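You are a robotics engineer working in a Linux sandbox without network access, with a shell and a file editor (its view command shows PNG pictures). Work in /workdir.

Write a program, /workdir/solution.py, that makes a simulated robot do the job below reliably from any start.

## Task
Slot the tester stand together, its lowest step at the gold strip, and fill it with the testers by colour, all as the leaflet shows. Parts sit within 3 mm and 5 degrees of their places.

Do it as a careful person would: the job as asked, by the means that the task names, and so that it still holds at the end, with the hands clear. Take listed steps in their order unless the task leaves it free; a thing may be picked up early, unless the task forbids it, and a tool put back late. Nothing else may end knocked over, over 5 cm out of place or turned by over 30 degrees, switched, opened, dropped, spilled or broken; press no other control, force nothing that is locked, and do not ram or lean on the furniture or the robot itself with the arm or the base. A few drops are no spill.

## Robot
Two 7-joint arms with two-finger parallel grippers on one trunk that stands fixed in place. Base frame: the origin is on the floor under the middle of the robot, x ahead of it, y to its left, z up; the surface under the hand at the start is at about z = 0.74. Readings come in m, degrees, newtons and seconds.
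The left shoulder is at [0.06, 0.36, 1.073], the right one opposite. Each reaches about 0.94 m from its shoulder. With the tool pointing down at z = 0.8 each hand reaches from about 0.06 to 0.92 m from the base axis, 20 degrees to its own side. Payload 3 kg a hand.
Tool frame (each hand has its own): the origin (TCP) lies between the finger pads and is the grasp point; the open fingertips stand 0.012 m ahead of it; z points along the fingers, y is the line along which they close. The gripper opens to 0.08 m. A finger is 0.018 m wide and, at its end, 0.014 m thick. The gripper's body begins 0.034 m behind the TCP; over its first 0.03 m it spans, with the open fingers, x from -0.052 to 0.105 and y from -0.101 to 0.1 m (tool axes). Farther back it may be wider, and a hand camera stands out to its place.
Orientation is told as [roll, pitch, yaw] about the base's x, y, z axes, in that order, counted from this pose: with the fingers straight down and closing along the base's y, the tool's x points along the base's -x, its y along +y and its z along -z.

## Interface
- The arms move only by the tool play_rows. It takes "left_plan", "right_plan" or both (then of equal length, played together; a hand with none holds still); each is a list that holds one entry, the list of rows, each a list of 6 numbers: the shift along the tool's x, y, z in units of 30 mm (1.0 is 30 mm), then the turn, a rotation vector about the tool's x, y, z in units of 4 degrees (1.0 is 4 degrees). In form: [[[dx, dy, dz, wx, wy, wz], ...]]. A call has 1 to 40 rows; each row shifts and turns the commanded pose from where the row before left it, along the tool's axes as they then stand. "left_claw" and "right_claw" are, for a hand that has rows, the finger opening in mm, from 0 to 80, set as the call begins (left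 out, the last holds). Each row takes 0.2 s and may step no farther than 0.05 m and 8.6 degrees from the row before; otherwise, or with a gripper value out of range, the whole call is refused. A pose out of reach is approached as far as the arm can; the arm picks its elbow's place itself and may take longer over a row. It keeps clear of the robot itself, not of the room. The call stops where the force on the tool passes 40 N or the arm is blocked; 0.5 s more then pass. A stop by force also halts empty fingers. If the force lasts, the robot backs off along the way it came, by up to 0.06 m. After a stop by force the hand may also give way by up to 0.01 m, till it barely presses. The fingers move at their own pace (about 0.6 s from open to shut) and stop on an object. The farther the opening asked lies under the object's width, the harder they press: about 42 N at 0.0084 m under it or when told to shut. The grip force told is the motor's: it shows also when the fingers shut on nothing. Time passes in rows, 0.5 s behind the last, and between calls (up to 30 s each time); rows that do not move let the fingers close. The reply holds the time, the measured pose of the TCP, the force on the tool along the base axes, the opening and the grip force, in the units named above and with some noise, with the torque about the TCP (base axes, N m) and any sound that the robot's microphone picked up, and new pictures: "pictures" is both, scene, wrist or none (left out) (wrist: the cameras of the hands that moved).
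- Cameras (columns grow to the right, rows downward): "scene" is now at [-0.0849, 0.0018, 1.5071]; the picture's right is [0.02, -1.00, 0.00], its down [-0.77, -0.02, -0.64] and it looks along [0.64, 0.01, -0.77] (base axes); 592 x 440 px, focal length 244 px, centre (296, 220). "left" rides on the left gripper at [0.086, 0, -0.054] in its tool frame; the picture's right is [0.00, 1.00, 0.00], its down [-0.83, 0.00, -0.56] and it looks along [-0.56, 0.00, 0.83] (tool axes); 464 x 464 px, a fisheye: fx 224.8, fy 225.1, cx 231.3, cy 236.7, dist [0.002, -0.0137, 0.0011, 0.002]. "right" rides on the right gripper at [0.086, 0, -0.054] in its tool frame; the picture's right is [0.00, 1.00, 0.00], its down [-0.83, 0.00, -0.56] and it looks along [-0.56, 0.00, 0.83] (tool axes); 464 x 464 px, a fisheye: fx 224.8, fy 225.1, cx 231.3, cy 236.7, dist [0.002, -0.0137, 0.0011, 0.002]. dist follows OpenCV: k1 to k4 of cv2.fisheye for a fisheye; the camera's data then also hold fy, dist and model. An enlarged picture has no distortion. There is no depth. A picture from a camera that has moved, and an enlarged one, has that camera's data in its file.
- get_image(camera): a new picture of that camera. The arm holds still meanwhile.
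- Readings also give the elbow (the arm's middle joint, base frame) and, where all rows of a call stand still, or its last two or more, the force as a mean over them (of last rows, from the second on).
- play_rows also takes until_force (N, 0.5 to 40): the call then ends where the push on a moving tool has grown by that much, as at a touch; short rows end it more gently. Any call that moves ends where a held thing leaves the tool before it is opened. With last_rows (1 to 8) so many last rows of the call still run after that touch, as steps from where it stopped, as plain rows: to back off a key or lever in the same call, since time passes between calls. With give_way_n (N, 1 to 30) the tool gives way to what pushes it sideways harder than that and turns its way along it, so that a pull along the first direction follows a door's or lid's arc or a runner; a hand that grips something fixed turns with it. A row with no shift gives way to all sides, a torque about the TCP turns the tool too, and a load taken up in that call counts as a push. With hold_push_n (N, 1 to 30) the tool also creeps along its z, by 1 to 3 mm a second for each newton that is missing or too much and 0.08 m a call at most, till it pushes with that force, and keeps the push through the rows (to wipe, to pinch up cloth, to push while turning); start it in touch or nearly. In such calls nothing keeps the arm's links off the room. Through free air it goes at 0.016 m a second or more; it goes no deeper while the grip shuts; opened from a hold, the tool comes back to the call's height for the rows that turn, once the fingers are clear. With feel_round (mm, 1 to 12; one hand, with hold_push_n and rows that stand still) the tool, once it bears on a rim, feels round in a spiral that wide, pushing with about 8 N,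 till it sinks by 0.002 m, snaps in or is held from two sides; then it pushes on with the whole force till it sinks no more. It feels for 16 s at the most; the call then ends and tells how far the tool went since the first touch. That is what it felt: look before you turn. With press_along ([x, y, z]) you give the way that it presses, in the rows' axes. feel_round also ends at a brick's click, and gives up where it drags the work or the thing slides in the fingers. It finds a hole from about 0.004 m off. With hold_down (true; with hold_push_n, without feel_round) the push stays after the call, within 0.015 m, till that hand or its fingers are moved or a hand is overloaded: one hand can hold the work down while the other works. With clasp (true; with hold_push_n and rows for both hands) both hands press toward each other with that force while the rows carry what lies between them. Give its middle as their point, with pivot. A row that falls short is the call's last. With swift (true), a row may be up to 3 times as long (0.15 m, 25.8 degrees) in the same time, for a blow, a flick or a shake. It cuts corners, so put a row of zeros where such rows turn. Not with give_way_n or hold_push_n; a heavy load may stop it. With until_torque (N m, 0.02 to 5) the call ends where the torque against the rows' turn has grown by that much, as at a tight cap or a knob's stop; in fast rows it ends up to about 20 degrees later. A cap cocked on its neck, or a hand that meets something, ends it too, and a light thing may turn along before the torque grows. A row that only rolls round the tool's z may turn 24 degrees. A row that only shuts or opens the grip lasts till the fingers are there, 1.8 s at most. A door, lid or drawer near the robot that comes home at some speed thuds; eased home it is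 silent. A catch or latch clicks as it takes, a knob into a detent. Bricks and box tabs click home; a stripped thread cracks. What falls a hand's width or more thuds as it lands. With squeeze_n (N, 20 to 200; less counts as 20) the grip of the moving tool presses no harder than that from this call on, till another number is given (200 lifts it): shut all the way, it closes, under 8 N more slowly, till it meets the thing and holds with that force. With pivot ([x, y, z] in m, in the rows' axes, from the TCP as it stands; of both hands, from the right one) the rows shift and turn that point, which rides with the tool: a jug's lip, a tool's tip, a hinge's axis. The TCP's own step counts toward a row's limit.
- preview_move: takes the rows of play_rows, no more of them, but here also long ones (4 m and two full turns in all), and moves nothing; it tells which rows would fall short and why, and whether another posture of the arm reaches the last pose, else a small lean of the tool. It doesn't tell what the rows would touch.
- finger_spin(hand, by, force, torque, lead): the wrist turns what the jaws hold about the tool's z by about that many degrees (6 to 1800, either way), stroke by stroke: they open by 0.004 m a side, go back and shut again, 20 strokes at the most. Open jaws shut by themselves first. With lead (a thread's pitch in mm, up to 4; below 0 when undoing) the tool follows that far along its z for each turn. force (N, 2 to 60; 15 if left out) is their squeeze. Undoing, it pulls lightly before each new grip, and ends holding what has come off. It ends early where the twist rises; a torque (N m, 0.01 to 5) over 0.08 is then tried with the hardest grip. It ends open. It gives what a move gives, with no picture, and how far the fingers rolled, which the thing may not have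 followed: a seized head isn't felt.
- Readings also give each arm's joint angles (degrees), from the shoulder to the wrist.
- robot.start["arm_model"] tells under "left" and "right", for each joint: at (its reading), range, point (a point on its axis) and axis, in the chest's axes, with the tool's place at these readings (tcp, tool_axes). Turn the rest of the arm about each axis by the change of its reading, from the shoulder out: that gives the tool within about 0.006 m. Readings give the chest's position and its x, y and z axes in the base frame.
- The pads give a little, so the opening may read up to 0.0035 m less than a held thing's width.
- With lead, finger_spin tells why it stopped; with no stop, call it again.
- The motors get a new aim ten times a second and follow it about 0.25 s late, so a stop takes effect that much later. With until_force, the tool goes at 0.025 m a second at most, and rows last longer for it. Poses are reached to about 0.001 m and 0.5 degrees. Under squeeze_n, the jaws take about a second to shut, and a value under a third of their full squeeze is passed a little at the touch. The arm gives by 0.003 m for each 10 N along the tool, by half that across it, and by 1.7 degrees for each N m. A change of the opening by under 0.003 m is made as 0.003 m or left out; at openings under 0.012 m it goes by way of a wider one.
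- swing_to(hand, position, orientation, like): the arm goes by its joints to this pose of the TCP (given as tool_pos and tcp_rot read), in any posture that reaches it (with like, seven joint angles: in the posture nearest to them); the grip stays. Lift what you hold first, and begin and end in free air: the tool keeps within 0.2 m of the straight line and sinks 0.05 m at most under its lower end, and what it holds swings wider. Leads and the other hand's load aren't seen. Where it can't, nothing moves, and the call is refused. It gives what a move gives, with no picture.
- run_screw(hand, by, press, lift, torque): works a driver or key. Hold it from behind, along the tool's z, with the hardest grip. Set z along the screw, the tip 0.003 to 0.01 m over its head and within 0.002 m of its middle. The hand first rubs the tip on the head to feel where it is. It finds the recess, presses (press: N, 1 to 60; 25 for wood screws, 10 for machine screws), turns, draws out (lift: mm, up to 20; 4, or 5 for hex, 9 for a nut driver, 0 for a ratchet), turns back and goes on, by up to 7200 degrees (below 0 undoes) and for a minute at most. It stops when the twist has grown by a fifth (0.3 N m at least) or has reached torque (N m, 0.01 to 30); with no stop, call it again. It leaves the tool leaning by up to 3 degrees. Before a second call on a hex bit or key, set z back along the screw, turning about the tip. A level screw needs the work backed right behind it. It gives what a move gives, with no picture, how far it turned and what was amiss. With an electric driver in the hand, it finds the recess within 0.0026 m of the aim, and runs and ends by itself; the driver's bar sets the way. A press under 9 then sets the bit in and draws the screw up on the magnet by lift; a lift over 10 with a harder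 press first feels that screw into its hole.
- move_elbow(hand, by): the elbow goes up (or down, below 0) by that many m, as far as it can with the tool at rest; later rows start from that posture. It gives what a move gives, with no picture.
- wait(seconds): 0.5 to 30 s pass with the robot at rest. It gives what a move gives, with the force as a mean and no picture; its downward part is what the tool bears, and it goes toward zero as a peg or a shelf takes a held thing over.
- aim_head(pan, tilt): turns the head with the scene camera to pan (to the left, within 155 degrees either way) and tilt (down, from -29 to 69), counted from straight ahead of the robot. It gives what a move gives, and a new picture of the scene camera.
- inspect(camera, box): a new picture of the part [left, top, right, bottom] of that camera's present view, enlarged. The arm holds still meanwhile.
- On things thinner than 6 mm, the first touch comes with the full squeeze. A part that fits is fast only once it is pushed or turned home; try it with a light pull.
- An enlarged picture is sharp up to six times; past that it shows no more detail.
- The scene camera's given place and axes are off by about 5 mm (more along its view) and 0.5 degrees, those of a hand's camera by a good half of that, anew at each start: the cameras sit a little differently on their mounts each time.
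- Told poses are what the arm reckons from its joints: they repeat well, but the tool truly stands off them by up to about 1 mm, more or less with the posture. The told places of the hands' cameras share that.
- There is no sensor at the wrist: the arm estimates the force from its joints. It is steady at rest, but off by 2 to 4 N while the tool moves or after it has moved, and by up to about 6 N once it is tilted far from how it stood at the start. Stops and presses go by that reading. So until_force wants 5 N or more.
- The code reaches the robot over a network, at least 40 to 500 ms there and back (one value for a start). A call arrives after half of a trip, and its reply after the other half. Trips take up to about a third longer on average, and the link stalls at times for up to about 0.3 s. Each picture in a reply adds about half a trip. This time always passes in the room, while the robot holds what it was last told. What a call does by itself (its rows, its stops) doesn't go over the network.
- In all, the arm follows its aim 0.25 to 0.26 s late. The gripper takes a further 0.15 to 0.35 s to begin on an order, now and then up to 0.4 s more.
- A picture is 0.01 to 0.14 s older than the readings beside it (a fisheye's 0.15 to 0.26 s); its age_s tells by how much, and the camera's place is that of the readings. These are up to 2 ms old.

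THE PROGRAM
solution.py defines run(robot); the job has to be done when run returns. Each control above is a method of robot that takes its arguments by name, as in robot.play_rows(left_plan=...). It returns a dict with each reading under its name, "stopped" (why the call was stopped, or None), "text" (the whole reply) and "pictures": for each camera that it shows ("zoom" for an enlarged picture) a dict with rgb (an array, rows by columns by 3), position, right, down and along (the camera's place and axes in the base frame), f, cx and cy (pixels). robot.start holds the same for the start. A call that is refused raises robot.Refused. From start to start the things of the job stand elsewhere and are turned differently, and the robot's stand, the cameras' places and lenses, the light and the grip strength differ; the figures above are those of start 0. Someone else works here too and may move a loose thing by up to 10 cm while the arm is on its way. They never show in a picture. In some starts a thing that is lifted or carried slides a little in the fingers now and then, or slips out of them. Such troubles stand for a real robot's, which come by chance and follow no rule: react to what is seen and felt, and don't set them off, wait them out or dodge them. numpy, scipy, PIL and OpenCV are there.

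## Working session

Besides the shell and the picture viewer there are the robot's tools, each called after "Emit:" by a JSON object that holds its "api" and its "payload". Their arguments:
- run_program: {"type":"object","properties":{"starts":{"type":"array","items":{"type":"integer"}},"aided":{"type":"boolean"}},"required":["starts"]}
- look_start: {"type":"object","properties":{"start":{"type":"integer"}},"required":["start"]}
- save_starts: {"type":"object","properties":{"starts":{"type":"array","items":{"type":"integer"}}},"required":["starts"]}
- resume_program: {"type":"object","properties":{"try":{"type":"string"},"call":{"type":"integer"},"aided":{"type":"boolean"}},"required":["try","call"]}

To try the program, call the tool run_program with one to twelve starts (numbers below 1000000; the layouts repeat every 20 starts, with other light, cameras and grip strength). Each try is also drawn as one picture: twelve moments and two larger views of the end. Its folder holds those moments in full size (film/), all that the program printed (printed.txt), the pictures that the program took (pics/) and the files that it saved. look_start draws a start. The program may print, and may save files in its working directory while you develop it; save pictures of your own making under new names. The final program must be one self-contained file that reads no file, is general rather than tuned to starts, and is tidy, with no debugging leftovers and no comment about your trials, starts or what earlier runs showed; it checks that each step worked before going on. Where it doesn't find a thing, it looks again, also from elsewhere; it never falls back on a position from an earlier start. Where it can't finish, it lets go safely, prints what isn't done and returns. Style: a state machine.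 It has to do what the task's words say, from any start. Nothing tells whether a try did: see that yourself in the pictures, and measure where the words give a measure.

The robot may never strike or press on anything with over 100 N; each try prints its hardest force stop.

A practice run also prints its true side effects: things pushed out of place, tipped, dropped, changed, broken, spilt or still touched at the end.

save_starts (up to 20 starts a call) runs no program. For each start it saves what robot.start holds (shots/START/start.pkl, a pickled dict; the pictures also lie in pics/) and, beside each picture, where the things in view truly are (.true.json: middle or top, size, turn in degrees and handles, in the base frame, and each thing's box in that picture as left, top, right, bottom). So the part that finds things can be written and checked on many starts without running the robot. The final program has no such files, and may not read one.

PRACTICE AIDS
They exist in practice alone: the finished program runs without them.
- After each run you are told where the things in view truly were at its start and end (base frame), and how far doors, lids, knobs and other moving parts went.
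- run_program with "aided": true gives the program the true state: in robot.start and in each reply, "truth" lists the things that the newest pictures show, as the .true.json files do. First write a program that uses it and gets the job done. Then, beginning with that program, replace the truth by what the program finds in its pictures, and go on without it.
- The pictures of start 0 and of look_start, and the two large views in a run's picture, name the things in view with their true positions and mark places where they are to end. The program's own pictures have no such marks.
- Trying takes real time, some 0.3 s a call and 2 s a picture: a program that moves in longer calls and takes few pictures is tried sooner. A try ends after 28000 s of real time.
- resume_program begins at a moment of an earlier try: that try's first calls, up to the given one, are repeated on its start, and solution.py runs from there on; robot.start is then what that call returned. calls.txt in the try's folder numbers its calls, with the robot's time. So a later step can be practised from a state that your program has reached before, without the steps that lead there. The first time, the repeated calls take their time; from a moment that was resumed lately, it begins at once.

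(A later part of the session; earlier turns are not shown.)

```bash
cd /workdir; cat src/50_world.py src/40_arms.py
```

```text
# ---------------------------------------------------------------------------------------------------
# The things of the job, and where they are
# ---------------------------------------------------------------------------------------------------

# The leaflet's steps from the top one down, each from left to right as seen from the gold strip.
LEAFLET_ROWS = (
    ("spray", SPRAY, BOTTLE_POCKETS, ("pink", "purple", "teal", "black")),
    ("dropper", DROPPER, BOTTLE_POCKETS, ("brown", "red", "orange", "blue")),
    ("pot", POT, POT_POCKETS, ("white", "yellow", "green")),
)
TESTER_MATERIALS = {"black": "black sign", "brown": "brown walnut"}
POCKET_FLOOR = 4
SEATED_WITHIN = 5.5  # the most that any point of a seated thing may seem to stand too high
MOST_FAILURES = 12   # for one thing


@dataclass
class Grip:
    tool: np.ndarray  # the tool's pose in the thing's frame
    width: float      # the gap between the fingers when they hold it
    opening: float    # the gap while they go round it
    cost: float = 0.0
    lying: bool = False  # whether it is for a tester on its side

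    @property
    def release(self):
        return self.width + (6 if self.lying else 8)

    def squared(self, local):
        """A thing's pose in the fingers, set midway between the pads and square to them."""
        return nudge(change_of(local @ self.tool) * (1, 0, 1, 0, 1, 0)) @ inverse(self.tool)


@dataclass(eq=False)
class Thing:
    name: str
    shape: Shape
    looks: Looks = None
    grips: list = ()
    turns: tuple = (0,)       # turns about its upright axis that leave it the same
    seat: np.ndarray = None   # its place on the plinth
    depth: float = 0.0        # how far it slides down into that place
    bite: float = 0.0         # the last stretch of that, over which it can no longer catch
    supports: tuple = ()      # the things that take it there
    entry: tuple = ()         # poses, counted from the seat, by which it goes in
    parent: object = None     # the plinth, the rack or the arm that bears it; None on the table
    local: np.ndarray = None  # its pose on the parent; None while it is not found
    fallen: Looks = None      # how a tester shows on its side
    grip: Grip = None         # how the fingers hold it
    grasped: np.ndarray = None  # its pose in the fingers when they shut, or after it last slid in them
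    failures: int = 0         # steps with it that went wrong
    bad_tries: tuple = ()     # the arm, grip and turn of each of those
    catches: int = 0          # times that it caught on its way in

    @property
    def pose(self):
        return self.local if self.parent is None else self.parent.pose @ self.local

    @property
    def is_round(self):
        return isinstance(self.shape, Turned)

    @property
    def is_lying(self):
        return self.is_round and tilt_of(self.pose) > 45

    def set(self, pose, parent=None):
        self.parent, self.local = parent, pose if parent is None else inverse(parent.pose) @ pose

    def hold(self, arm, grip, pose):
        self.parent, self.grip = arm, grip
        self.local = self.grasped = grip.squared(inverse(arm.pose) @ pose)

    def forget(self):
        self.parent = self.local = None

    def height_over(self, pose, goal):
        """How far the thing at pose stands over the goal, at its worst point."""
        points = np.zeros((1, 3)) if self.is_round else self.shape.skin
        return float((apply(pose, points) - apply(goal, points))[:, 2].max())


def corner_first(along, height, tilt):
    """A cheek tipped over the front corner of its tenon."""
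    return shift(along - 80, 0, height - 14) @ turn(y=-tilt) @ shift(80, 0, 14)


def make_parts(plinth):
    """The stand's parts, in the order in which they go on."""
    cheek_grips = [Grip(tool_pose((along, 0, height), yaw, lean), 9, 26, cost) for along, height, yaw, lean, cost in
                   ((31, 64, 0, 20, 0), (24, 70, 0, 11, 0.5), (24, 76, 0, 20, 1.2), (24, 76, 0, 30, 1.4), (24, 76, 180, -24, 1.6))]
    # The corner dips into the slot and slides up to its end; then the rest of the tenon is sure to fit.
    entry = (corner_first(4, 20, 4), corner_first(4, 8, 4), corner_first(-1.2, 8, 4), corner_first(-1.2, 7, 0))
    cheeks = tuple(Thing(f"{side} cheek", CHEEK, None, cheek_grips, (0,), shift(x, 5) @ turn(z=90), 14, 10, (plinth,), entry)
                   for side, x in (("left", -CHEEK_X), ("right", CHEEK_X)))
    brace_grips = [Grip(tool_pose((-50, 0, 30), 0, lean), 6, 24, abs(lean) / 50) for lean in (0, 12, -10)]
    brace = Thing("cross brace", BRACE, None, brace_grips, (0, 180), shift(0, 10, 12), 40, 16, cheeks)
    sign_grips = [Grip(tool_pose((-55, 0, 89), 0, 20), 6, 24)]
    sign = Thing("header sign", SIGN, None, sign_grips, (0, 180), shift(0, 92, 99), 36, 10, cheeks)
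    shelves = []
    for name, (middle, height) in zip(("pot shelf", "middle shelf", "top shelf"), STEPS):
        shape, webs = (POT_SHELF, (-32, 32)) if name == "pot shelf" else (BOTTLE_SHELF, (0, -50, 50))
        grips = [Grip(tool_pose((x, 0, 17.2), 90), 26.5, 35, abs(x) / 100) for x in webs]
        shelves.append(Thing(name, shape, shelf_looks(shape), grips, (0, 180), shift(0, middle + 5, height), 12, 8, cheeks))
    return [*cheeks, brace, *shelves, sign]


def tester_grips(shape):
    """By the cap from above; on its side, aslant by the cap to stand it up, or across the body to lay it elsewhere."""
    (height, width), slants = ((31, 39.5), (36, 48)) if shape is POT else ((69.5, 18.5), (45, 55))
    grips = [Grip(tool_pose((0, 0, height), 0, lean), width, width + 13, abs(lean - 20) / 40) for lean in (20, 28, 10, 0)]
    grips += [Grip(tool_pose((-3, 0, height + (3 if shape is POT else 1)), 0, lean), width, width + 13, 0, True) for lean in slants]
    body = 2 * shape.radius - 0.5
    return grips + [Grip(tool_pose((-3, 0, 0.35 * shape.height + 5), *lean), body, body + 13, 0, True) for lean in ((0, 90), (180, -90))]


def make_testers(shelves):
    """The testers, in the order in which they go in."""
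    testers = []
    for (kind, shape, pockets, colours), shelf in zip(LEAFLET_ROWS, shelves[::-1]):
        for x, colour in zip(pockets, colours):
            materials = TESTER_MATERIALS.get(colour, colour)
            testers.append(Thing(f"{colour} {kind}", shape, tester_looks(shape, materials), tester_grips(shape),
                                 tuple(range(0, 360, 15)), shelf.seat @ shift(x, 0, POCKET_FLOOR), 12 - POCKET_FLOOR, 0, (shelf,),
                                 fallen=lying_looks(shape, materials)))
    return testers


class World:
    """What is known of the table, kept up to date from the pictures."""

    def __init__(self):
        self.plinth = Thing("plinth", PLINTH, PLINTH_LOOKS)
        self.rack = Thing("rack", RACK, RACK_LOOKS)
        self.leaflet = Thing("leaflet", LEAFLET, LEAFLET_LOOKS)
        self.parts = make_parts(self.plinth)
        self.cheeks, self.brace, self.shelves, self.sign = self.parts[:2], self.parts[2], self.parts[3:6], self.parts[6]
        self.racked = [*self.cheeks, self.brace, self.sign]
        self.testers = make_testers(self.shelves)
        self.things = [self.plinth, self.rack, self.leaflet] + self.parts + self.testers
        self.table = None  # the outline of the table's top

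    def children(self, parent):
        return [thing for thing in self.things if thing.parent is parent and thing.local is not None]

    def missing(self):
        return [thing for thing in self.things if thing.local is None]

    def unseated(self):
        return [thing for thing in self.parts + self.testers if thing.parent is not self.plinth]

    def waiting(self):
        """What is still to be seated, in order; a tester that was given up doesn't hold up the others."""
        return [thing for thing in self.unseated() if not (thing.is_round and thing.failures >= MOST_FAILURES)]

    def held(self):
        return [thing for thing in self.things if isinstance(thing.parent, Arm)]

    def note_losses(self):
        for thing in self.held():
            if thing.parent.is_empty:
                thing.forget()

    def frame_of(self, root):
        """The root with the flat parts that it bears."""
        return [root] + [child for child in self.children(root) if not child.is_round]

    def loose_testers(self):
        return [thing for thing in self.children(None) if thing.is_round]

    def solids(self, without=()):
        return [solid for thing in self.things if thing.local is not None and thing not in without
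                for solid in moved(thing.shape.solids, thing.pose)]

    def on_table(self, points, margin):
        return all(cv2.pointPolygonTest(self.table, (float(x), float(y)), True) > margin for x, y, *_ in points)

    def fit_group(self, members, root, views, prior, jumps=2):
        """Measure the pose of root by the edges of members, which are root itself or things that it bears."""
        shape = Shape()
        for member in members:
            shape.add(member.shape, inverse(root.pose) @ member.pose)
        return fit_pose(shape, views, root.pose, prior, self.solids(members), jumps=jumps)

    def measure(self, thing, views, within=5.0):
        """Measure a thing that stands on the table, with all that it bears."""
        if thing.is_round:
            return fit_pose(thing.shape, views, thing.pose, (within, within, 0, 0, 0, 0), self.solids([thing]))
        return self.fit_group(self.frame_of(thing), thing, views, (within, within, 0, 0, 0, 1 + within / 5), 2 + (within > 10))

    def align(self, view):
        """Set a far camera right against the stand, for one picture."""
        fit = self.fit_group(self.frame_of(self.plinth), self.plinth, [view], (3, 3, 3, 0.1, 0.1, 0.2))
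        if fit.quality > 0.5:
            view.pose = self.plinth.pose @ inverse(fit.pose) @ view.pose
        return view

    def measure_seat(self, thing, seat, view):
        """Where a thing's seat is, judged by the parts that take it."""
        members = thing.supports if thing.is_round else self.frame_of(self.plinth)
        fit = self.fit_group(members, self.plinth, [view], (1.2, 1.2, 1.2, 0, 0, 0.3), jumps=1)
        return (fit.pose if fit.quality > 0.4 else self.plinth.pose) @ seat

    def measure_hold(self, thing, views):
        """Measure how a thing sits in the fingers; tells whether the pictures show it there."""
        arm, blockers, best = thing.parent, self.solids([thing]), None
        if arm.is_empty:
            return False
        start, pivot = arm.pose @ thing.grasped, inverse(thing.grasped)
        for drop, slide, twist in ((0, 1.2, 0.5), (6, 5, 2), (18, 5, 2), (6, 10, 14)):
            fit = fit_pose(thing.shape, views, raised(start, -drop), (slide, 1, slide, 0.5, twist, 0.5), blockers, pivot)
            if best is None or fit.beats(best):
                best = fit
            if best.quality > 0.85:
                break
        thing.set(best.pose, arm)
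        square = thing.grip.squared(thing.local)
        if best.quality > 0.5 and (distance(best.pose, start) > 3 or angle_between(best.pose, start) > 1.5):
            thing.grasped = square
        if len(views) > 1:  # how it lies across the fingers is for the hand's own camera to tell
            across = (0, 0.8, 0, 0.2, 0, 0.2)
            thing.set(fit_pose(thing.shape, views[:1], arm.pose @ square, across, blockers, inverse(square), jumps=1).pose, arm)
        return best.quality > 0.3

    def measure_seated(self, thing, views):
        """Measure a thing that should be in its seat, but may be perched on it."""
        blockers, half = self.solids([thing]), thing.depth / 2
        fit = fit_pose(thing.shape, views, thing.pose, (1.5, 1.5, 3, 1, 1, 1), blockers)
        if fit.quality < 0.85:
            perched = fit_pose(thing.shape, views, raised(thing.pose, half), (3, 3, half, 2, 3, 1), blockers, jumps=3)
            fit = perched if perched.beats(fit) else fit
        return fit

    def note_perched(self, things, view):
        """Count seated things as loose again where they show lifted out of their seats; tells whether any does."""
        for thing in things:
            fit = self.measure_seated(thing, [view])
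            if fit.quality > 0.55 and thing.height_over(fit.pose, thing.pose) > SEATED_WITHIN:
                thing.set(fit.pose)
        return any(thing.parent is not self.plinth for thing in things)

    def find(self, thing, views, near=None):
        """Look for a thing on the table, or on its part near a pose; tells whether it was found."""
        if thing in self.racked:
            return thing.local is not None or self.find_in_slot(thing, views)
        area = self.table if near is None else overlap(self.table, rectangle(-150, 150, -150, 150) + near[:2, 3])
        blockers = self.solids([thing] + self.children(thing))
        found = thing.looks.find(views, blockers, area)
        if thing.fallen and (not found or found[0][0] < 0.6):
            found += [(0.85 * merit, pose) for merit, pose in thing.fallen.find(views, blockers, area)]
        if thing in self.shelves:
            found = [(merit, pose) for merit, pose in found if shelf_kind(views, pose) is thing.shape]
        merit, pose = max(found, key=lambda item: item[0], default=(0, None))
        if merit < 0.3:
            return False
        thing.set(pose)
        if thing is self.rack:
            for part, (_, slot) in zip(self.racked, RACK_SLOTS):
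                if part.local is None:
                    part.parent, part.local = thing, slot
        return True

    def find_in_slot(self, thing, views):
        """See whether a board that left the fingers has dropped back into the rack."""
        if self.rack.local is not None:
            slot = self.rack.pose @ RACK_SLOTS[self.racked.index(thing)][1]
            fit = fit_pose(thing.shape, views, slot, (8, 1.5, 4, 2, 2, 0.5), self.solids())
            if fit.quality > 0.55:
                thing.set(fit.pose, self.rack)
        return thing.local is not None

    def track(self, thing, view, least_shown=0.0):
        """Follow a thing that stands on the table in a new picture; tells whether the picture shows it."""
        fit = self.measure(thing, [view])
        if fit.count < 25 or fit.shown < least_shown:
            return False
        if thing.is_lying:
            return self.find(thing, [view], near=thing.pose)
        if fit.quality < 0.6 and not thing.is_round:
            wide = self.measure(thing, [view], within=16)
            fit = wide if wide.beats(fit) else fit
        blockers = self.solids([thing] + self.children(thing))
        if fit.quality > 0.5 and (not thing.is_round or thing.looks.score([view], fit.pose, blockers) > 0.3):
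            thing.set(fit.pose)
            return True
        if thing in (self.plinth, self.rack):
            return self.find_loaded(thing, [view], fit)
        return self.find(thing, [view], near=thing.pose)

    def find_loaded(self, thing, views, here):
        """Look all round its last place for the plinth or the rack, with what it bears; here is its fit at that place."""
        former, fits = thing.pose, []
        by_colour = thing.looks.find(views, self.solids([thing] + self.children(thing)), self.table)
        for start in [shift(*offset) @ former for offset in np.r_[circle(40, 6), circle(80, 12)]] + [pose for _, pose in by_colour]:
            thing.set(start)
            fits.append(self.measure(thing, views, within=20))
        fit = max(fits, key=lambda fit: fit.quality ** 3 * fit.count)
        fit = fit if fit.quality > 0.55 and fit.beats(here) else here
        thing.set(fit.pose if fit.quality > 0.4 else former)
        return fit.quality > 0.4

    def track_around(self, point, view, target):
        """Follow the target and what stands near the point; tells whether the picture shows the target."""
        shown = self.track(target, view)
        for thing in self.children(None):
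            if thing not in (target, self.leaflet) and np.linalg.norm(thing.pose[:2, 3] - point[:2]) < 200:
                self.track(thing, view, least_shown=0.7 if thing.is_round else 0.3)
        return shown

# ---------------------------------------------------------------------------------------------------
# Driving the robot
# ---------------------------------------------------------------------------------------------------

class Stopped(Exception):
    """A move that should have been free met something, or lost what it carried."""


class Link:
    """The robot's controls, and its latest readings."""

    def __init__(self, robot):
        self.robot, self.reply = robot, robot.start

    def call(self, control, **arguments):
        self.reply = getattr(self.robot, control)(**arguments)
        return self.reply

    def close_up(self, camera, whole, points, hand=()):
        """The part of a camera's whole view that shows the points, enlarged."""
        pixels = np.clip(whole.pixels(points), 0, whole.size)
        reply = self.robot.inspect(camera=camera, box=[int(value) for value in (*pixels.min(0), *pixels.max(0))])
        return View(reply["pictures"]["zoom"], inverse(whole.told) @ whole.pose, hand)


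class Arm:
    """One arm: its readings, its moves, its camera and what it holds."""

    def __init__(self, link, side):
        start = link.robot.start
        chest = frame(np.array(start["chest position"]) * 1000, np.array(start["chest axes"]).T)
        self.link, self.side = link, side
        self.chain = Chain(start["arm_model"][side], chest)
        self.aim = self.pose
        self.camera_correction = np.eye(4)

    def reading(self, name):
        return np.array(self.link.reply[f"{self.side}_{name}"], float)

    @property
    def pose(self):
        axes = Rotation.from_euler("xyz", self.reading("tcp_rot"), degrees=True).as_matrix()
        return frame(self.reading("tool_pos") * 1000, axes) @ DOWN

    @property
    def joints(self):
        return self.reading("joint angles")

    @property
    def gap(self):
        return float(self.reading("finger_gap")) * 1000

    @property
    def is_empty(self):
        """Whether the fingers have shut on nothing."""
        return self.gap < 2

    @property
    def solids(self):
        """The hand and the forearm."""
        limbs = [Solid(frame(middle), np.full(3, 50.0)) for middle in self.chain.limbs(self.joints[None])[0]]
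        return moved(fingers(self.gap) + PALM + CAMERA_AND_WRIST, self.pose) + limbs

    def play(self, rows, opening=None, **options):
        """Play rows of changes in mm and degrees; tells whether they ran to their end."""
        if opening is not None:
            options[f"{self.side}_claw"] = float(opening)
        rows = (np.array(rows) / (30, 30, 30, 4, 4, 4)).tolist()
        return not self.link.call("play_rows", **{f"{self.side}_plan": [rows]}, **options)["stopped"]

    def glide(self, *poses, step=45, rest=0, **options):
        """Go through the poses in straight lines; with until_force, tells whether the tool met nothing."""
        rows, here = [], self.aim
        for pose in poses:
            change = change_of(inverse(here) @ pose)
            count = int(max(np.linalg.norm(change[:3]) / step, np.linalg.norm(change[3:]) / 8)) + 1
            stations = [nudge(change * k / count) for k in range(count + 1)]
            rows += [change_of(inverse(a) @ b) for a, b in zip(stations, stations[1:])]
            here = pose
        rows += [np.zeros(6)] * rest
        through = all(self.play(rows[k:k + 40], **options) for k in range(0, len(rows), 40))
        self.note_arrival(here)
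        if not through and "until_force" not in options:
            raise Stopped(self.link.reply["stopped"])
        return through

    def set_fingers(self, opening):
        self.play([np.zeros(6)], opening)

    def feel_for_pocket(self):
        """Push down lightly and feel round till the held thing sinks in."""
        self.play([np.zeros(6)] * 3, hold_push_n=10, feel_round=3, press_along=(-self.aim[2, :3]).tolist())
        self.aim = self.pose

    def drag(self, way, push):
        """Press the fingertips on what they touch, and draw it along the way (x, y) in short steps."""
        goal = self.pose[:2, 3] + way
        for _ in range(int(np.linalg.norm(way) / 8) + 12):
            force, left = self.reading("contact_force")[2], goal - self.pose[:2, 3]
            if np.linalg.norm(left) < 3:
                break
            along = unit(left) * min(np.linalg.norm(left), 8) * (force > 0.7 * push)
            step = np.r_[along, np.clip((force - push) / 3.5, -5, 2)]
            self.aim = shift(*step) @ self.aim
            if not self.play([np.r_[step @ self.aim[:3, :3] / 3, 0, 0, 0]] * 3):
                raise Stopped(self.link.reply["stopped"])
        self.glide(raised(self.pose, 3), raised(self.pose, 20), step=6)

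    def swing(self, poses, joints):
        """Go by the joints to the last of the poses, in free air; through them in rows if the robot finds no way."""
        end = poses[-1]
        angles = Rotation.from_matrix((end @ inverse(DOWN))[:3, :3]).as_euler("xyz", degrees=True)
        try:
            self.link.call("swing_to", hand=self.side, position=(end[:3, 3] / 1000).tolist(),
                           orientation=angles.tolist(), like=np.array(joints).tolist())
            self.note_arrival(end)
        except self.link.robot.Refused:
            self.glide(*poses)
        if self.link.reply["stopped"] or distance(self.pose, end) > 10:
            raise Stopped(self.link.reply["stopped"])

    def note_arrival(self, pose):
        """Rows go on from the pose last commanded, unless the tool was kept from it."""
        miss = change_of(inverse(pose) @ self.pose)
        self.aim = pose if np.linalg.norm(miss[:3]) < 1.5 and np.linalg.norm(miss[3:]) < 0.8 else self.pose

    def look(self, *poses, **options):
        """Go through the poses, come to rest and take a picture."""
        self.glide(*poses, rest=2, pictures="wrist", **options)
        return View(self.link.reply["pictures"][self.side], self.camera_correction,
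                    moved(fingers(self.gap) + PALM, self.pose))
```

```bash
cd /workdir; cat src/60_planning.py src/25_finding.py
```

```text
# ---------------------------------------------------------------------------------------------------
# Planning: which arm, which grip, which way
# ---------------------------------------------------------------------------------------------------

LEAST_ROOM = 5.0    # degrees to a joint's end
LEAST_GAP = 3.0     # between the hand and what it must not touch
RULED_OUT = -99.0
HOOK = tool_pose((1.7, 0, -4.7), 0, -35) @ shift(9, 0, -12)  # the open fingertips with their edges in a slot
SEAT_TURNS = {0: 0.0, 12: 0.15, -12: 0.15, 24: 0.4, -24: 0.4}  # a tester goes in with the camera toward the gold strip


def spread(points, poses):
    return points @ poses[:, :3, :3].transpose(0, 2, 1) + poses[:, None, :3, 3]


@dataclass
class Plan:
    """One thing's way: the arm takes it, turned by turn, with the grip, and sets it at the goal."""
    thing: Thing
    arm: Arm
    grip: Grip
    turn: float
    goal: np.ndarray = None  # on the plinth if seating, else in the base frame
    seating: bool = False

    @property
    def pick(self):
        return self.thing.pose @ turn(z=self.turn) @ self.grip.tool


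class Planner:
    def __init__(self, world, arms):
        self.world, self.arms = world, arms

    def room(self, arm, poses):
        """The joints' room at each pose and on the way down to it, and the postures there."""
        poses = np.array(poses)
        joints, room = arm.chain.solve(np.concatenate([poses, raised(poses, 120)]))
        return room.reshape(2, -1).min(0), joints[:len(poses)]

    def rate(self, arm, poses, opening, solids):
        """How well the arm can work at each pose, from 0 to 2; far below 0 where it can't."""
        room, joints = self.room(arm, poses)
        merits, reached = np.full(len(room), RULED_OUT), room > LEAST_ROOM
        if reached.any():
            solids = solids + [other.chain.upper_arm for other in self.arms if other is not arm]
            skins = spread(hand_skin(opening), np.array(poses)[reached])
            gaps = np.minimum(clearance(skins, solids), clearance(arm.chain.limbs(joints[reached]), solids) - Chain.LIMB_RADIUS)
            across = np.maximum(-np.array(poses)[reached, 1, 3] * np.sign(arm.chain.shoulder[1]) - 80, 0)
            merit = np.minimum(room[reached], 30) / 30 + np.minimum(gaps, 15) / 15 - across / 250
            merits[reached] = np.where((gaps > LEAST_GAP) & (skins[..., 2].min(1) > TABLE_Z + 1), merit, RULED_OUT)
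        return merits

    def seat_goals(self, thing):
        """The poses on the plinth in which a thing may be seated, with their costs."""
        if thing.is_round:
            return [(thing.seat @ turn(z=90 + yaw), cost) for yaw, cost in SEAT_TURNS.items()]
        return [(thing.seat @ turn(z=yaw), yaw / 600) for yaw in thing.turns]

    def plan(self, thing, arms, goals, seating=False, ignoring=()):
        """The best plan that brings a thing to one of the goals, or None."""
        solids = self.world.solids([thing, *ignoring, *self.world.held()])
        base = self.world.plinth.pose if seating else np.eye(4)
        best, best_merit = None, RULED_OUT / 2
        for arm in arms:
            for grip in [grip for grip in thing.grips if grip.lying == thing.is_lying]:
                picks = [thing.pose @ turn(z=yaw) @ grip.tool for yaw in thing.turns]
                takes = self.rate(arm, picks, grip.opening, solids) - [angle_between(arm.aim, pick) / 500 for pick in picks]
                takes -= [sum(0.3 * (1 + (tried is grip and abs(yaw - turned) < 40)) for by, tried, turned in thing.bad_tries if by is arm)
                          for yaw in thing.turns]
                puts = np.zeros(1)
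                if goals and takes.max() > RULED_OUT / 2:
                    puts = self.rate(arm, [base @ goal @ grip.tool for goal, _ in goals], grip.release, solids)
                    puts -= [cost for _, cost in goals]
                merit = takes.max() + puts.max() - grip.cost - distance(arm.aim, picks[0]) / 3000
                if merit > best_merit:
                    goal = goals[puts.argmax()][0] if goals else None
                    best, best_merit = Plan(thing, arm, grip, thing.turns[takes.argmax()], goal, seating), merit
        return best

    def plan_seating(self, thing, arms, ignoring=()):
        return self.plan(thing, arms, self.seat_goals(thing), True, ignoring)

    def plan_held(self, thing, goals, seating):
        """The best way to set a thing at one of the goals as it sits in the fingers, or None."""
        arm, grip = thing.parent, thing.grip
        base = self.world.plinth.pose if seating else np.eye(4)
        poses = [base @ goal @ inverse(thing.local) for goal, _ in goals]
        merits = self.rate(arm, poses, grip.release, self.world.solids(self.world.held())) - [cost for _, cost in goals]
        return Plan(thing, arm, grip, 0, goals[merits.argmax()][0], seating) if merits.max() > RULED_OUT / 2 else None

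    def is_clear(self, plan):
        return self.rate(plan.arm, [plan.pick], plan.grip.opening, self.world.solids([plan.thing]))[0] > RULED_OUT

    def hand_space(self, plan):
        """Points on the hand where the plan takes its thing, and where it seats it."""
        poses = [plan.pick] + ([self.world.plinth.pose @ plan.goal @ plan.grip.tool] if plan.seating else [])
        return spread(hand_skin(plan.grip.opening), np.array(poses)).reshape(-1, 3)

    def seating_room(self, thing, arm, bases):
        """The joints' room for seating a thing with the arm, at each pose of the plinth."""
        goals, grips = [goal for goal, _ in self.seat_goals(thing)], thing.grips
        if thing.is_round:
            goals, grips = goals[:1], grips[:1]
        elif thing.local is not None and thing.parent not in self.arms:
            grips = [grip for grip in grips
                     if self.room(arm, [thing.pose @ turn(z=yaw) @ grip.tool for yaw in thing.turns])[0].max() > LEAST_ROOM]
        if not grips:
            return np.full(len(bases), RULED_OUT)
        poses = [base @ goal @ grip.tool for base in bases for goal in goals for grip in grips]
        return self.room(arm, poses)[0].reshape(len(bases), -1).max(1)

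    def spare_goals(self, thing, keep_clear=()):
        """Free places from where an arm can seat the thing later, with their costs."""
        world, foot = self.world, thing.shape.skin[:, 2].min()
        solids = world.solids([thing])
        spots = [shift(*spot, TABLE_Z) for spot in grid(np.arange(320, 720, 25), np.arange(-450, 451, 25))]
        footprint = thing.shape.skin[::6] * (1 + thing.is_lying, 1 + thing.is_lying, 0) + (0, 0, 15)
        skins = spread(footprint, np.array(spots))
        gaps = clearance(skins, solids)
        if len(keep_clear):
            gaps = np.minimum(gaps, cKDTree(keep_clear[:, :2]).query(skins[..., :2])[0].min(1))
        takers = [arm for arm in self.arms if self.seating_room(thing, arm, [world.plinth.pose])[0] > LEAST_ROOM] or self.arms
        costs = [min(distance(spot, frame(arm.chain.shoulder)) for arm in takers) for spot in spots]
        costs = np.maximum(np.array(costs) - 700, 0) / 50 - np.minimum(gaps, 70) / 40
        costs += [distance(spot, thing.pose) / 800 for spot in spots]
        best = [i for i in np.argsort(costs) if gaps[i] > 22 and world.on_table(skins[i, ::4], 20)][:40]
        yaws = (0, 90, 180, 270) if thing.is_round else (0, 180)
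        goals = [(raised(spots[i], -foot) @ turn(z=yaw), costs[i]) for i in best for yaw in yaws]
        if thing in world.racked:  # a board stands safest in its own slot
            slot = world.rack.pose @ RACK_SLOTS[world.racked.index(thing)][1]
            goals += [(slot @ turn(z=yaw), -10.0) for yaw in thing.turns]
        if thing.fallen:  # one that can't be stood up yet is laid with its top toward the robot
            goals += [(spots[i] @ turn(z=yaw) @ thing.fallen.rest, costs[i] + 3) for i in best for yaw in (150, 180, 210)]
        return goals

    def plinth_way(self, goal):
        """Points that the plinth covers on its way to a pose."""
        start = self.world.plinth.pose
        poses = [shift(*(share * (goal - start)[:3, 3])) @ start for share in np.linspace(0, 1, 8)]
        return spread(slab(-135, 135, -112, 112, -14, 15), np.array(poses)).reshape(-1, 3)

    def workplace(self):
        """The nearest pose to which the plinth can be drawn so that all the seats are in reach; None if it is there."""
        world = self.world
        fixed = world.solids([world.plinth, *world.children(world.plinth), *world.testers])
        offsets = sorted(grid(np.arange(-300, 101, 20), np.arange(-160, 161, 20)), key=np.linalg.norm)
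        bases = [shift(*offset) @ world.plinth.pose for offset in offsets]
        least = min(12.0, clearance(self.plinth_way(bases[0]), fixed) - 2)
        bases = bases[:1] + [base for base in bases[1:] if world.on_table(apply(base, border(135, 112, 0)[::5]), 5)
                             and clearance(self.plinth_way(base), fixed) > least]
        best, best_room = None, RULED_OUT
        for batch in [bases[:1]] + [bases[k:k + 25] for k in range(1, len(bases), 25)]:
            rooms = np.min([np.max([self.seating_room(thing, arm, batch) for arm in self.arms], 0)
                            for thing in world.waiting()], 0)
            for base, room in zip(batch, rooms):
                if room > best_room + 1:
                    best, best_room = base, room
                if room > (LEAST_ROOM + 4 if base is bases[0] else LEAST_ROOM + 12):
                    return None if base is bases[0] else base
        return None if best is bases[0] else best

    def plan_drag(self, goal, arms):
        """The arm and the tool's pose on the plinth for drawing it to a pose by one of its slots, or None."""
        plinth = self.world.plinth
        y = 5 + np.copysign(23, (inverse(plinth.pose) @ goal)[1, 3])  # a finger lies against the slot's leading end
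        hooks = np.array([shift(x, y) @ turn(z=yaw) @ HOOK for x in (-CHEEK_X, CHEEK_X) for yaw in (0, 180)])
        solids = self.world.solids([plinth])
        merits = np.array([sum(self.rate(arm, base @ hooks, 80, solids) for base in (plinth.pose, goal)) for arm in arms])
        arm, hook = np.unravel_index(merits.argmax(), merits.shape)
        return (arms[arm], hooks[hook]) if merits.max() > RULED_OUT / 2 else None

    def viewpoint(self, arm, point, yaw, height):
        """A pose within reach from which the hand's camera, turned by yaw from the arm's bearing, sees the point."""
        way = np.array(point[:2]) - arm.chain.shoulder[:2]
        yaw = np.degrees(np.arctan2(way[1], way[0])) + yaw * (1 if arm.side == "right" else -1)
        spots = [point[:2] - unit(way) * back for back in range(0, 400, 20)]
        poses = [tool_pose((*spot, TABLE_Z + height), yaw, -10) @ shift(x=-25) for spot in spots]
        return poses[int(np.argmax(np.minimum(self.rate(arm, poses, 80, self.world.solids()), 1.4)))]

    def route(self, arm, goal):
        """The lowest clear way over to the goal: the pose to rise to, and for each swing its poses and last posture."""
        held = self.world.children(arm)
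        skin = np.concatenate([hand_skin(round(arm.gap))[::3]] + [apply(thing.local, thing.shape.skin) for thing in held])
        solids = self.world.solids(held)
        for other in self.arms:
            if other is not arm:
                solids += other.solids
        shares = np.linspace(0, 1, 25)
        best, best_gap = None, -np.inf
        for stations in self.ways(arm, goal):
            joints = np.concatenate([a + shares[:, None] * (b - a) for (_, a), (_, b) in zip(stations, stations[1:])])
            tools = arm.chain.forward(joints)[0]
            skins = spread(skin, tools)
            gaps = np.minimum(clearance(skins, solids), skins[..., 2].min(1) - TABLE_Z)
            gaps = np.minimum(gaps, clearance(arm.chain.limbs(joints), solids) - Chain.LIMB_RADIUS + 10)
            gap = (gaps - np.interp(np.linspace(0, 1, len(gaps)), (0, 0.2, 0.8, 1), (18, 35, 35, 18))).min()
            if gap > best_gap:
                best, best_gap = (stations, joints, tools), gap
            if gap > 0:
                break
        stations, joints, tools = best
        swings = []
        for first, (end, last) in zip(range(0, len(tools), 25), stations[1:]):
            leg = tools[first:first + 25, :3, 3]
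            strays = np.linalg.norm(leg - leg[0] - shares[:, None] * (leg[-1] - leg[0]), axis=1).max() > 150
            if strays or leg[:, 2].min() < min(leg[0, 2], leg[-1, 2]) - 35:
                swings.append((tools[first + 3:first + 13:3], joints[first + 12]))
                first += 12
            swings.append(([*tools[first + 3:first - first % 25 + 24:3], end], last))
        return stations[0][0], swings

    def ways(self, arm, goal):
        """Ever higher ways to the goal, straight or by way of the arm's own side, as lists of (pose, posture)."""
        heights = np.arange(min(arm.aim[2, 3], goal[2, 3]), 1250, 25)
        columns = []
        for pose, guess in ((arm.aim, arm.joints), (goal, None)):
            poses = [raised(pose, max(0, height - pose[2, 3])) for height in heights]
            joints, room = arm.chain.solve(poses, guess)
            highest = np.maximum.accumulate(np.where(room > 2, np.arange(len(poses)), 0))
            columns.append([(poses[k], joints[k]) for k in highest])
        for height, start, end in zip(heights, *columns):
            yield [start, end]
            if height > 1050:
                hub = frame((420, 0.5 * arm.chain.shoulder[1], height), end[0][:3, :3])
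                joints, room = arm.chain.solve([hub], end[1])
                if room[0] > 2:
                    yield [start, (hub, joints[0]), end]

# ---------------------------------------------------------------------------------------------------
# Finding things, by colour first
# ---------------------------------------------------------------------------------------------------

CELL = 4.0


@dataclass
class Looks:
    """How a thing shows on the table: patches of (materials, weight, points) that count for or against it."""
    shape: Shape
    rest: np.ndarray  # the shape's pose over its spot on the table
    yaws: range
    patches: list

    def __post_init__(self):
        self.patches = [(names.split(), weight, np.array(points, float)) for names, weight, points in self.patches]

    def matches(self, view, area, count):
        """The spots within the area, a convex outline, where the patches suit a picture best."""
        rim = int(max(np.hypot(*points[:, :2].T).max() for _, _, points in self.patches) / CELL) + 2
        xs, ys = (np.arange(low - rim * CELL, high + rim * CELL, CELL) for low, high in zip(area.min(0), area.max(0)))
        rows, columns = len(xs) - 2 * rim, len(ys) - 2 * rim
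        scores = np.zeros((len(self.yaws), rows, columns), np.float32)
        for materials, weight, points in self.patches:
            for z in np.unique(points[:, 2]):
                pixels = view.pixels(grid(xs, ys, [TABLE_Z + z])).reshape(len(xs), len(ys), 2)
                layer = sample(view.share(materials), pixels) * np.float32(weight / len(points))
                for score, yaw in zip(scores, self.yaws):
                    for i, j in (apply(turn(z=yaw), points[points[:, 2] == z])[:, :2] / CELL).round().astype(int) + rim:
                        score += layer[i:i + rows, j:j + columns]
        inside = cv2.fillConvexPoly(np.zeros_like(scores[0]), ((area - area.min(0))[:, ::-1] / CELL).astype(np.int32), 1)
        best, best_yaw = scores.max(0) * inside, scores.argmax(0)
        for _ in range(count):
            i, j = np.unravel_index(best.argmax(), best.shape)
            if best[i, j] > 0.2:
                yield shift(xs[i + rim], ys[j + rim], TABLE_Z) @ turn(z=self.yaws[best_yaw[i, j]])
            cv2.circle(best, (int(j), int(i)), int(30 / CELL), -1, -1)

    def score(self, views, spot, blockers):
        """How well the patches suit all the pictures, leaving out what is hidden."""
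        total = 0.0
        for materials, weight, points in self.patches:
            points = apply(spot, points)
            shares = np.concatenate([sample(view.share(materials), view.pixels(points)[None])[0][view.shows(points, blockers)]
                                     for view in views])
            total += weight * shares.sum() / max(len(shares), 0.5 * len(points))
        return total

    def find(self, views, blockers, area, count=3):
        """All likely places, the best first, as (merit, pose); none of them overlaps a blocker."""
        spots, found = [spot for view in views for spot in self.matches(view, area, count)], []
        scored = sorted(((self.score(views, spot, blockers), spot) for spot in spots), key=lambda item: -item[0])
        for score, spot in scored:
            skin = apply(spot @ self.rest, self.shape.skin)
            known = any(np.linalg.norm((spot @ self.rest - pose)[:3, 3]) < 20 for _, pose in found)
            if score > 0.25 and not known and np.mean(clearance(skin[:, None], blockers) < 1) < 0.15:
                fit = fit_pose(self.shape, views, spot @ self.rest, (5, 5, 0, 0, 0, 2.5 * (len(self.yaws) > 1)), blockers,
                               pivot=inverse(self.rest))
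                found.append((score * fit.quality * min(1, 0.4 + fit.shown), fit.pose))
        return sorted(found, key=lambda item: -item[0])


def border(x, y, z):
    points = slab(-x, x, -y, y, z)
    return points[(np.abs(points[:, :2]) > (x - 1, y - 1)).any(1)]


def rings(radius, heights, count=6):
    return [(*point, z) for z in heights for point in circle(radius, count)]


def shelf_looks(shape):
    rails = np.r_[slab(-120, 120, -22, -22, 12, 16), slab(-120, 120, 22, 22, 12, 16), slab(-100, 100, 0, 0, 12)]
    return Looks(shape, np.eye(4), range(-90, 90, 4), [("wood yellow", 1, rails), ("wood yellow", -0.7, border(134, 36, 12))])


def tester_looks(shape, materials):
    if shape is POT:
        inside, around = rings(13, (20, 40)) + rings(5, (40,)), rings(34, (20, 40), 10)
    else:
        inside, around = rings(7, (8, 48)) + rings(2, (76, 83)), rings(27, (8, 48, 83), 8)
    return Looks(shape, np.eye(4), range(1), [(materials, 1.2, inside), (materials, -1, around)])


def lying_looks(shape, materials):
    """A tester on its side, its top toward +x. A label may hide the colour of its lower half."""
    radius, half = shape.radius, shape.height / 2
    if shape is POT:
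        top, body = grid([10, 14, 18], [-10, 0, 10], [radius]), grid([-16, -8], [-10, 0, 10], [radius])
    else:
        top, body = grid([31, 35, 39], [-2, 2], [radius]), grid([-39, 3], [-7, 0, 7], [radius])
    around = np.r_[grid([-half, 0, half], [-radius - 14, radius + 14], [radius]), grid([-half - 14, half + 14], [0], [radius])]
    patches = [(materials, 0.6, top), (materials + " white" * (shape is POT), 0.6, body), (materials, -1, around)]
    return Looks(shape, shift(-half, 0, radius) @ turn(y=90), range(0, 360, 8), patches)


def loaded_rack():
    shape = Shape().add(RACK, np.eye(4))
    for part, slot in RACK_SLOTS:
        shape.add(part, slot)
    return shape


PLINTH_LOOKS = Looks(PLINTH, shift(z=26), range(-180, 180, 5), [
    ("walnut brown", 0.7, slab(-125, 125, -85, 102, 26, 30)), ("walnut brown", -0.6, border(150, 127, 26)),
    ("yellow wood orange", 0.4, slab(-80, 80, -105, -105, 26))])
RACK_LOOKS = Looks(loaded_rack(), shift(z=20), range(-180, 180, 5), [
    ("sign black", 0.6, grid(range(-115, 116, 23), [-75], [35, 60, 108])),
    ("rack wood walnut", 0.5, slab(-125, 125, -50, 85, 20, 30)), ("table shade", -0.5, border(127, 87, 20)),
    ("sign black", -0.6, grid([-140, 140], [-75], [35, 60, 108]))])
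LEAFLET_LOOKS = Looks(LEAFLET, np.eye(4), range(-30, 31, 5), [
    ("white grey", 0.6, apply(LEAFLET_FACE, np.r_[grid([0], range(-200, 201, 25), [8]), grid([0], [-205, 205], [30, 60, 90])])),
    ("white grey", -0.6, slab(-14, -14, -200, 200, 0)), ("table shade", 0.2, grid([-10, 10, 30], [-235, 235], [0])),
    ("table shade", -1, apply(LEAFLET_FACE, grid([0], range(-200, 201, 40), [30, 90]))),
    ("walnut brown wood rack sign", 0.5, apply(LEAFLET_FACE, grid([0], range(-180, -39, 20), [45, 60, 75])))])


def shelf_kind(views, pose):
    """The shelf whose pockets suit the pictures best."""
    def quality(pockets, radius):
        rims = Shape()
        for x in pockets:
            rims.rim(circle(radius, 32, (x, 0)), 12)
        return fit_pose(rims, views, pose, (1, 1, 0, 0, 0, 0), jumps=0).quality

    return POT_SHELF if quality(POT_POCKETS, 21) > quality(BOTTLE_POCKETS, 14.85) else BOTTLE_SHELF


def table_outline(view):
    """The convex outline of the table's top; seen at two levels, so that its side faces are left out."""
    xs, ys = np.arange(100, 1100, CELL), np.arange(-850, 850, CELL)
    levels = [grid(xs, ys, [z]).reshape(len(xs), len(ys), 3) for z in (TABLE_Z, TABLE_Z - 30)]
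    outlines = []
    for points in levels:
        blue = sample(view.share(["table", "shade"]), view.pixels(points)) > 0.6
        wide = cv2.morphologyEx(blue.astype(np.uint8), cv2.MORPH_OPEN, np.ones((9, 9), np.uint8))
        outlines.append(cv2.convexHull(points[wide > 0][:, :2].astype(np.float32)))
    return overlap(*outlines)


def overlap(outline, other):
    """The outline of what two convex outlines have in common."""
    corners = cv2.intersectConvexConvex(np.float32(outline), np.float32(other))[1]
    return np.float32(outline) if corners is None else corners[:, 0]
```

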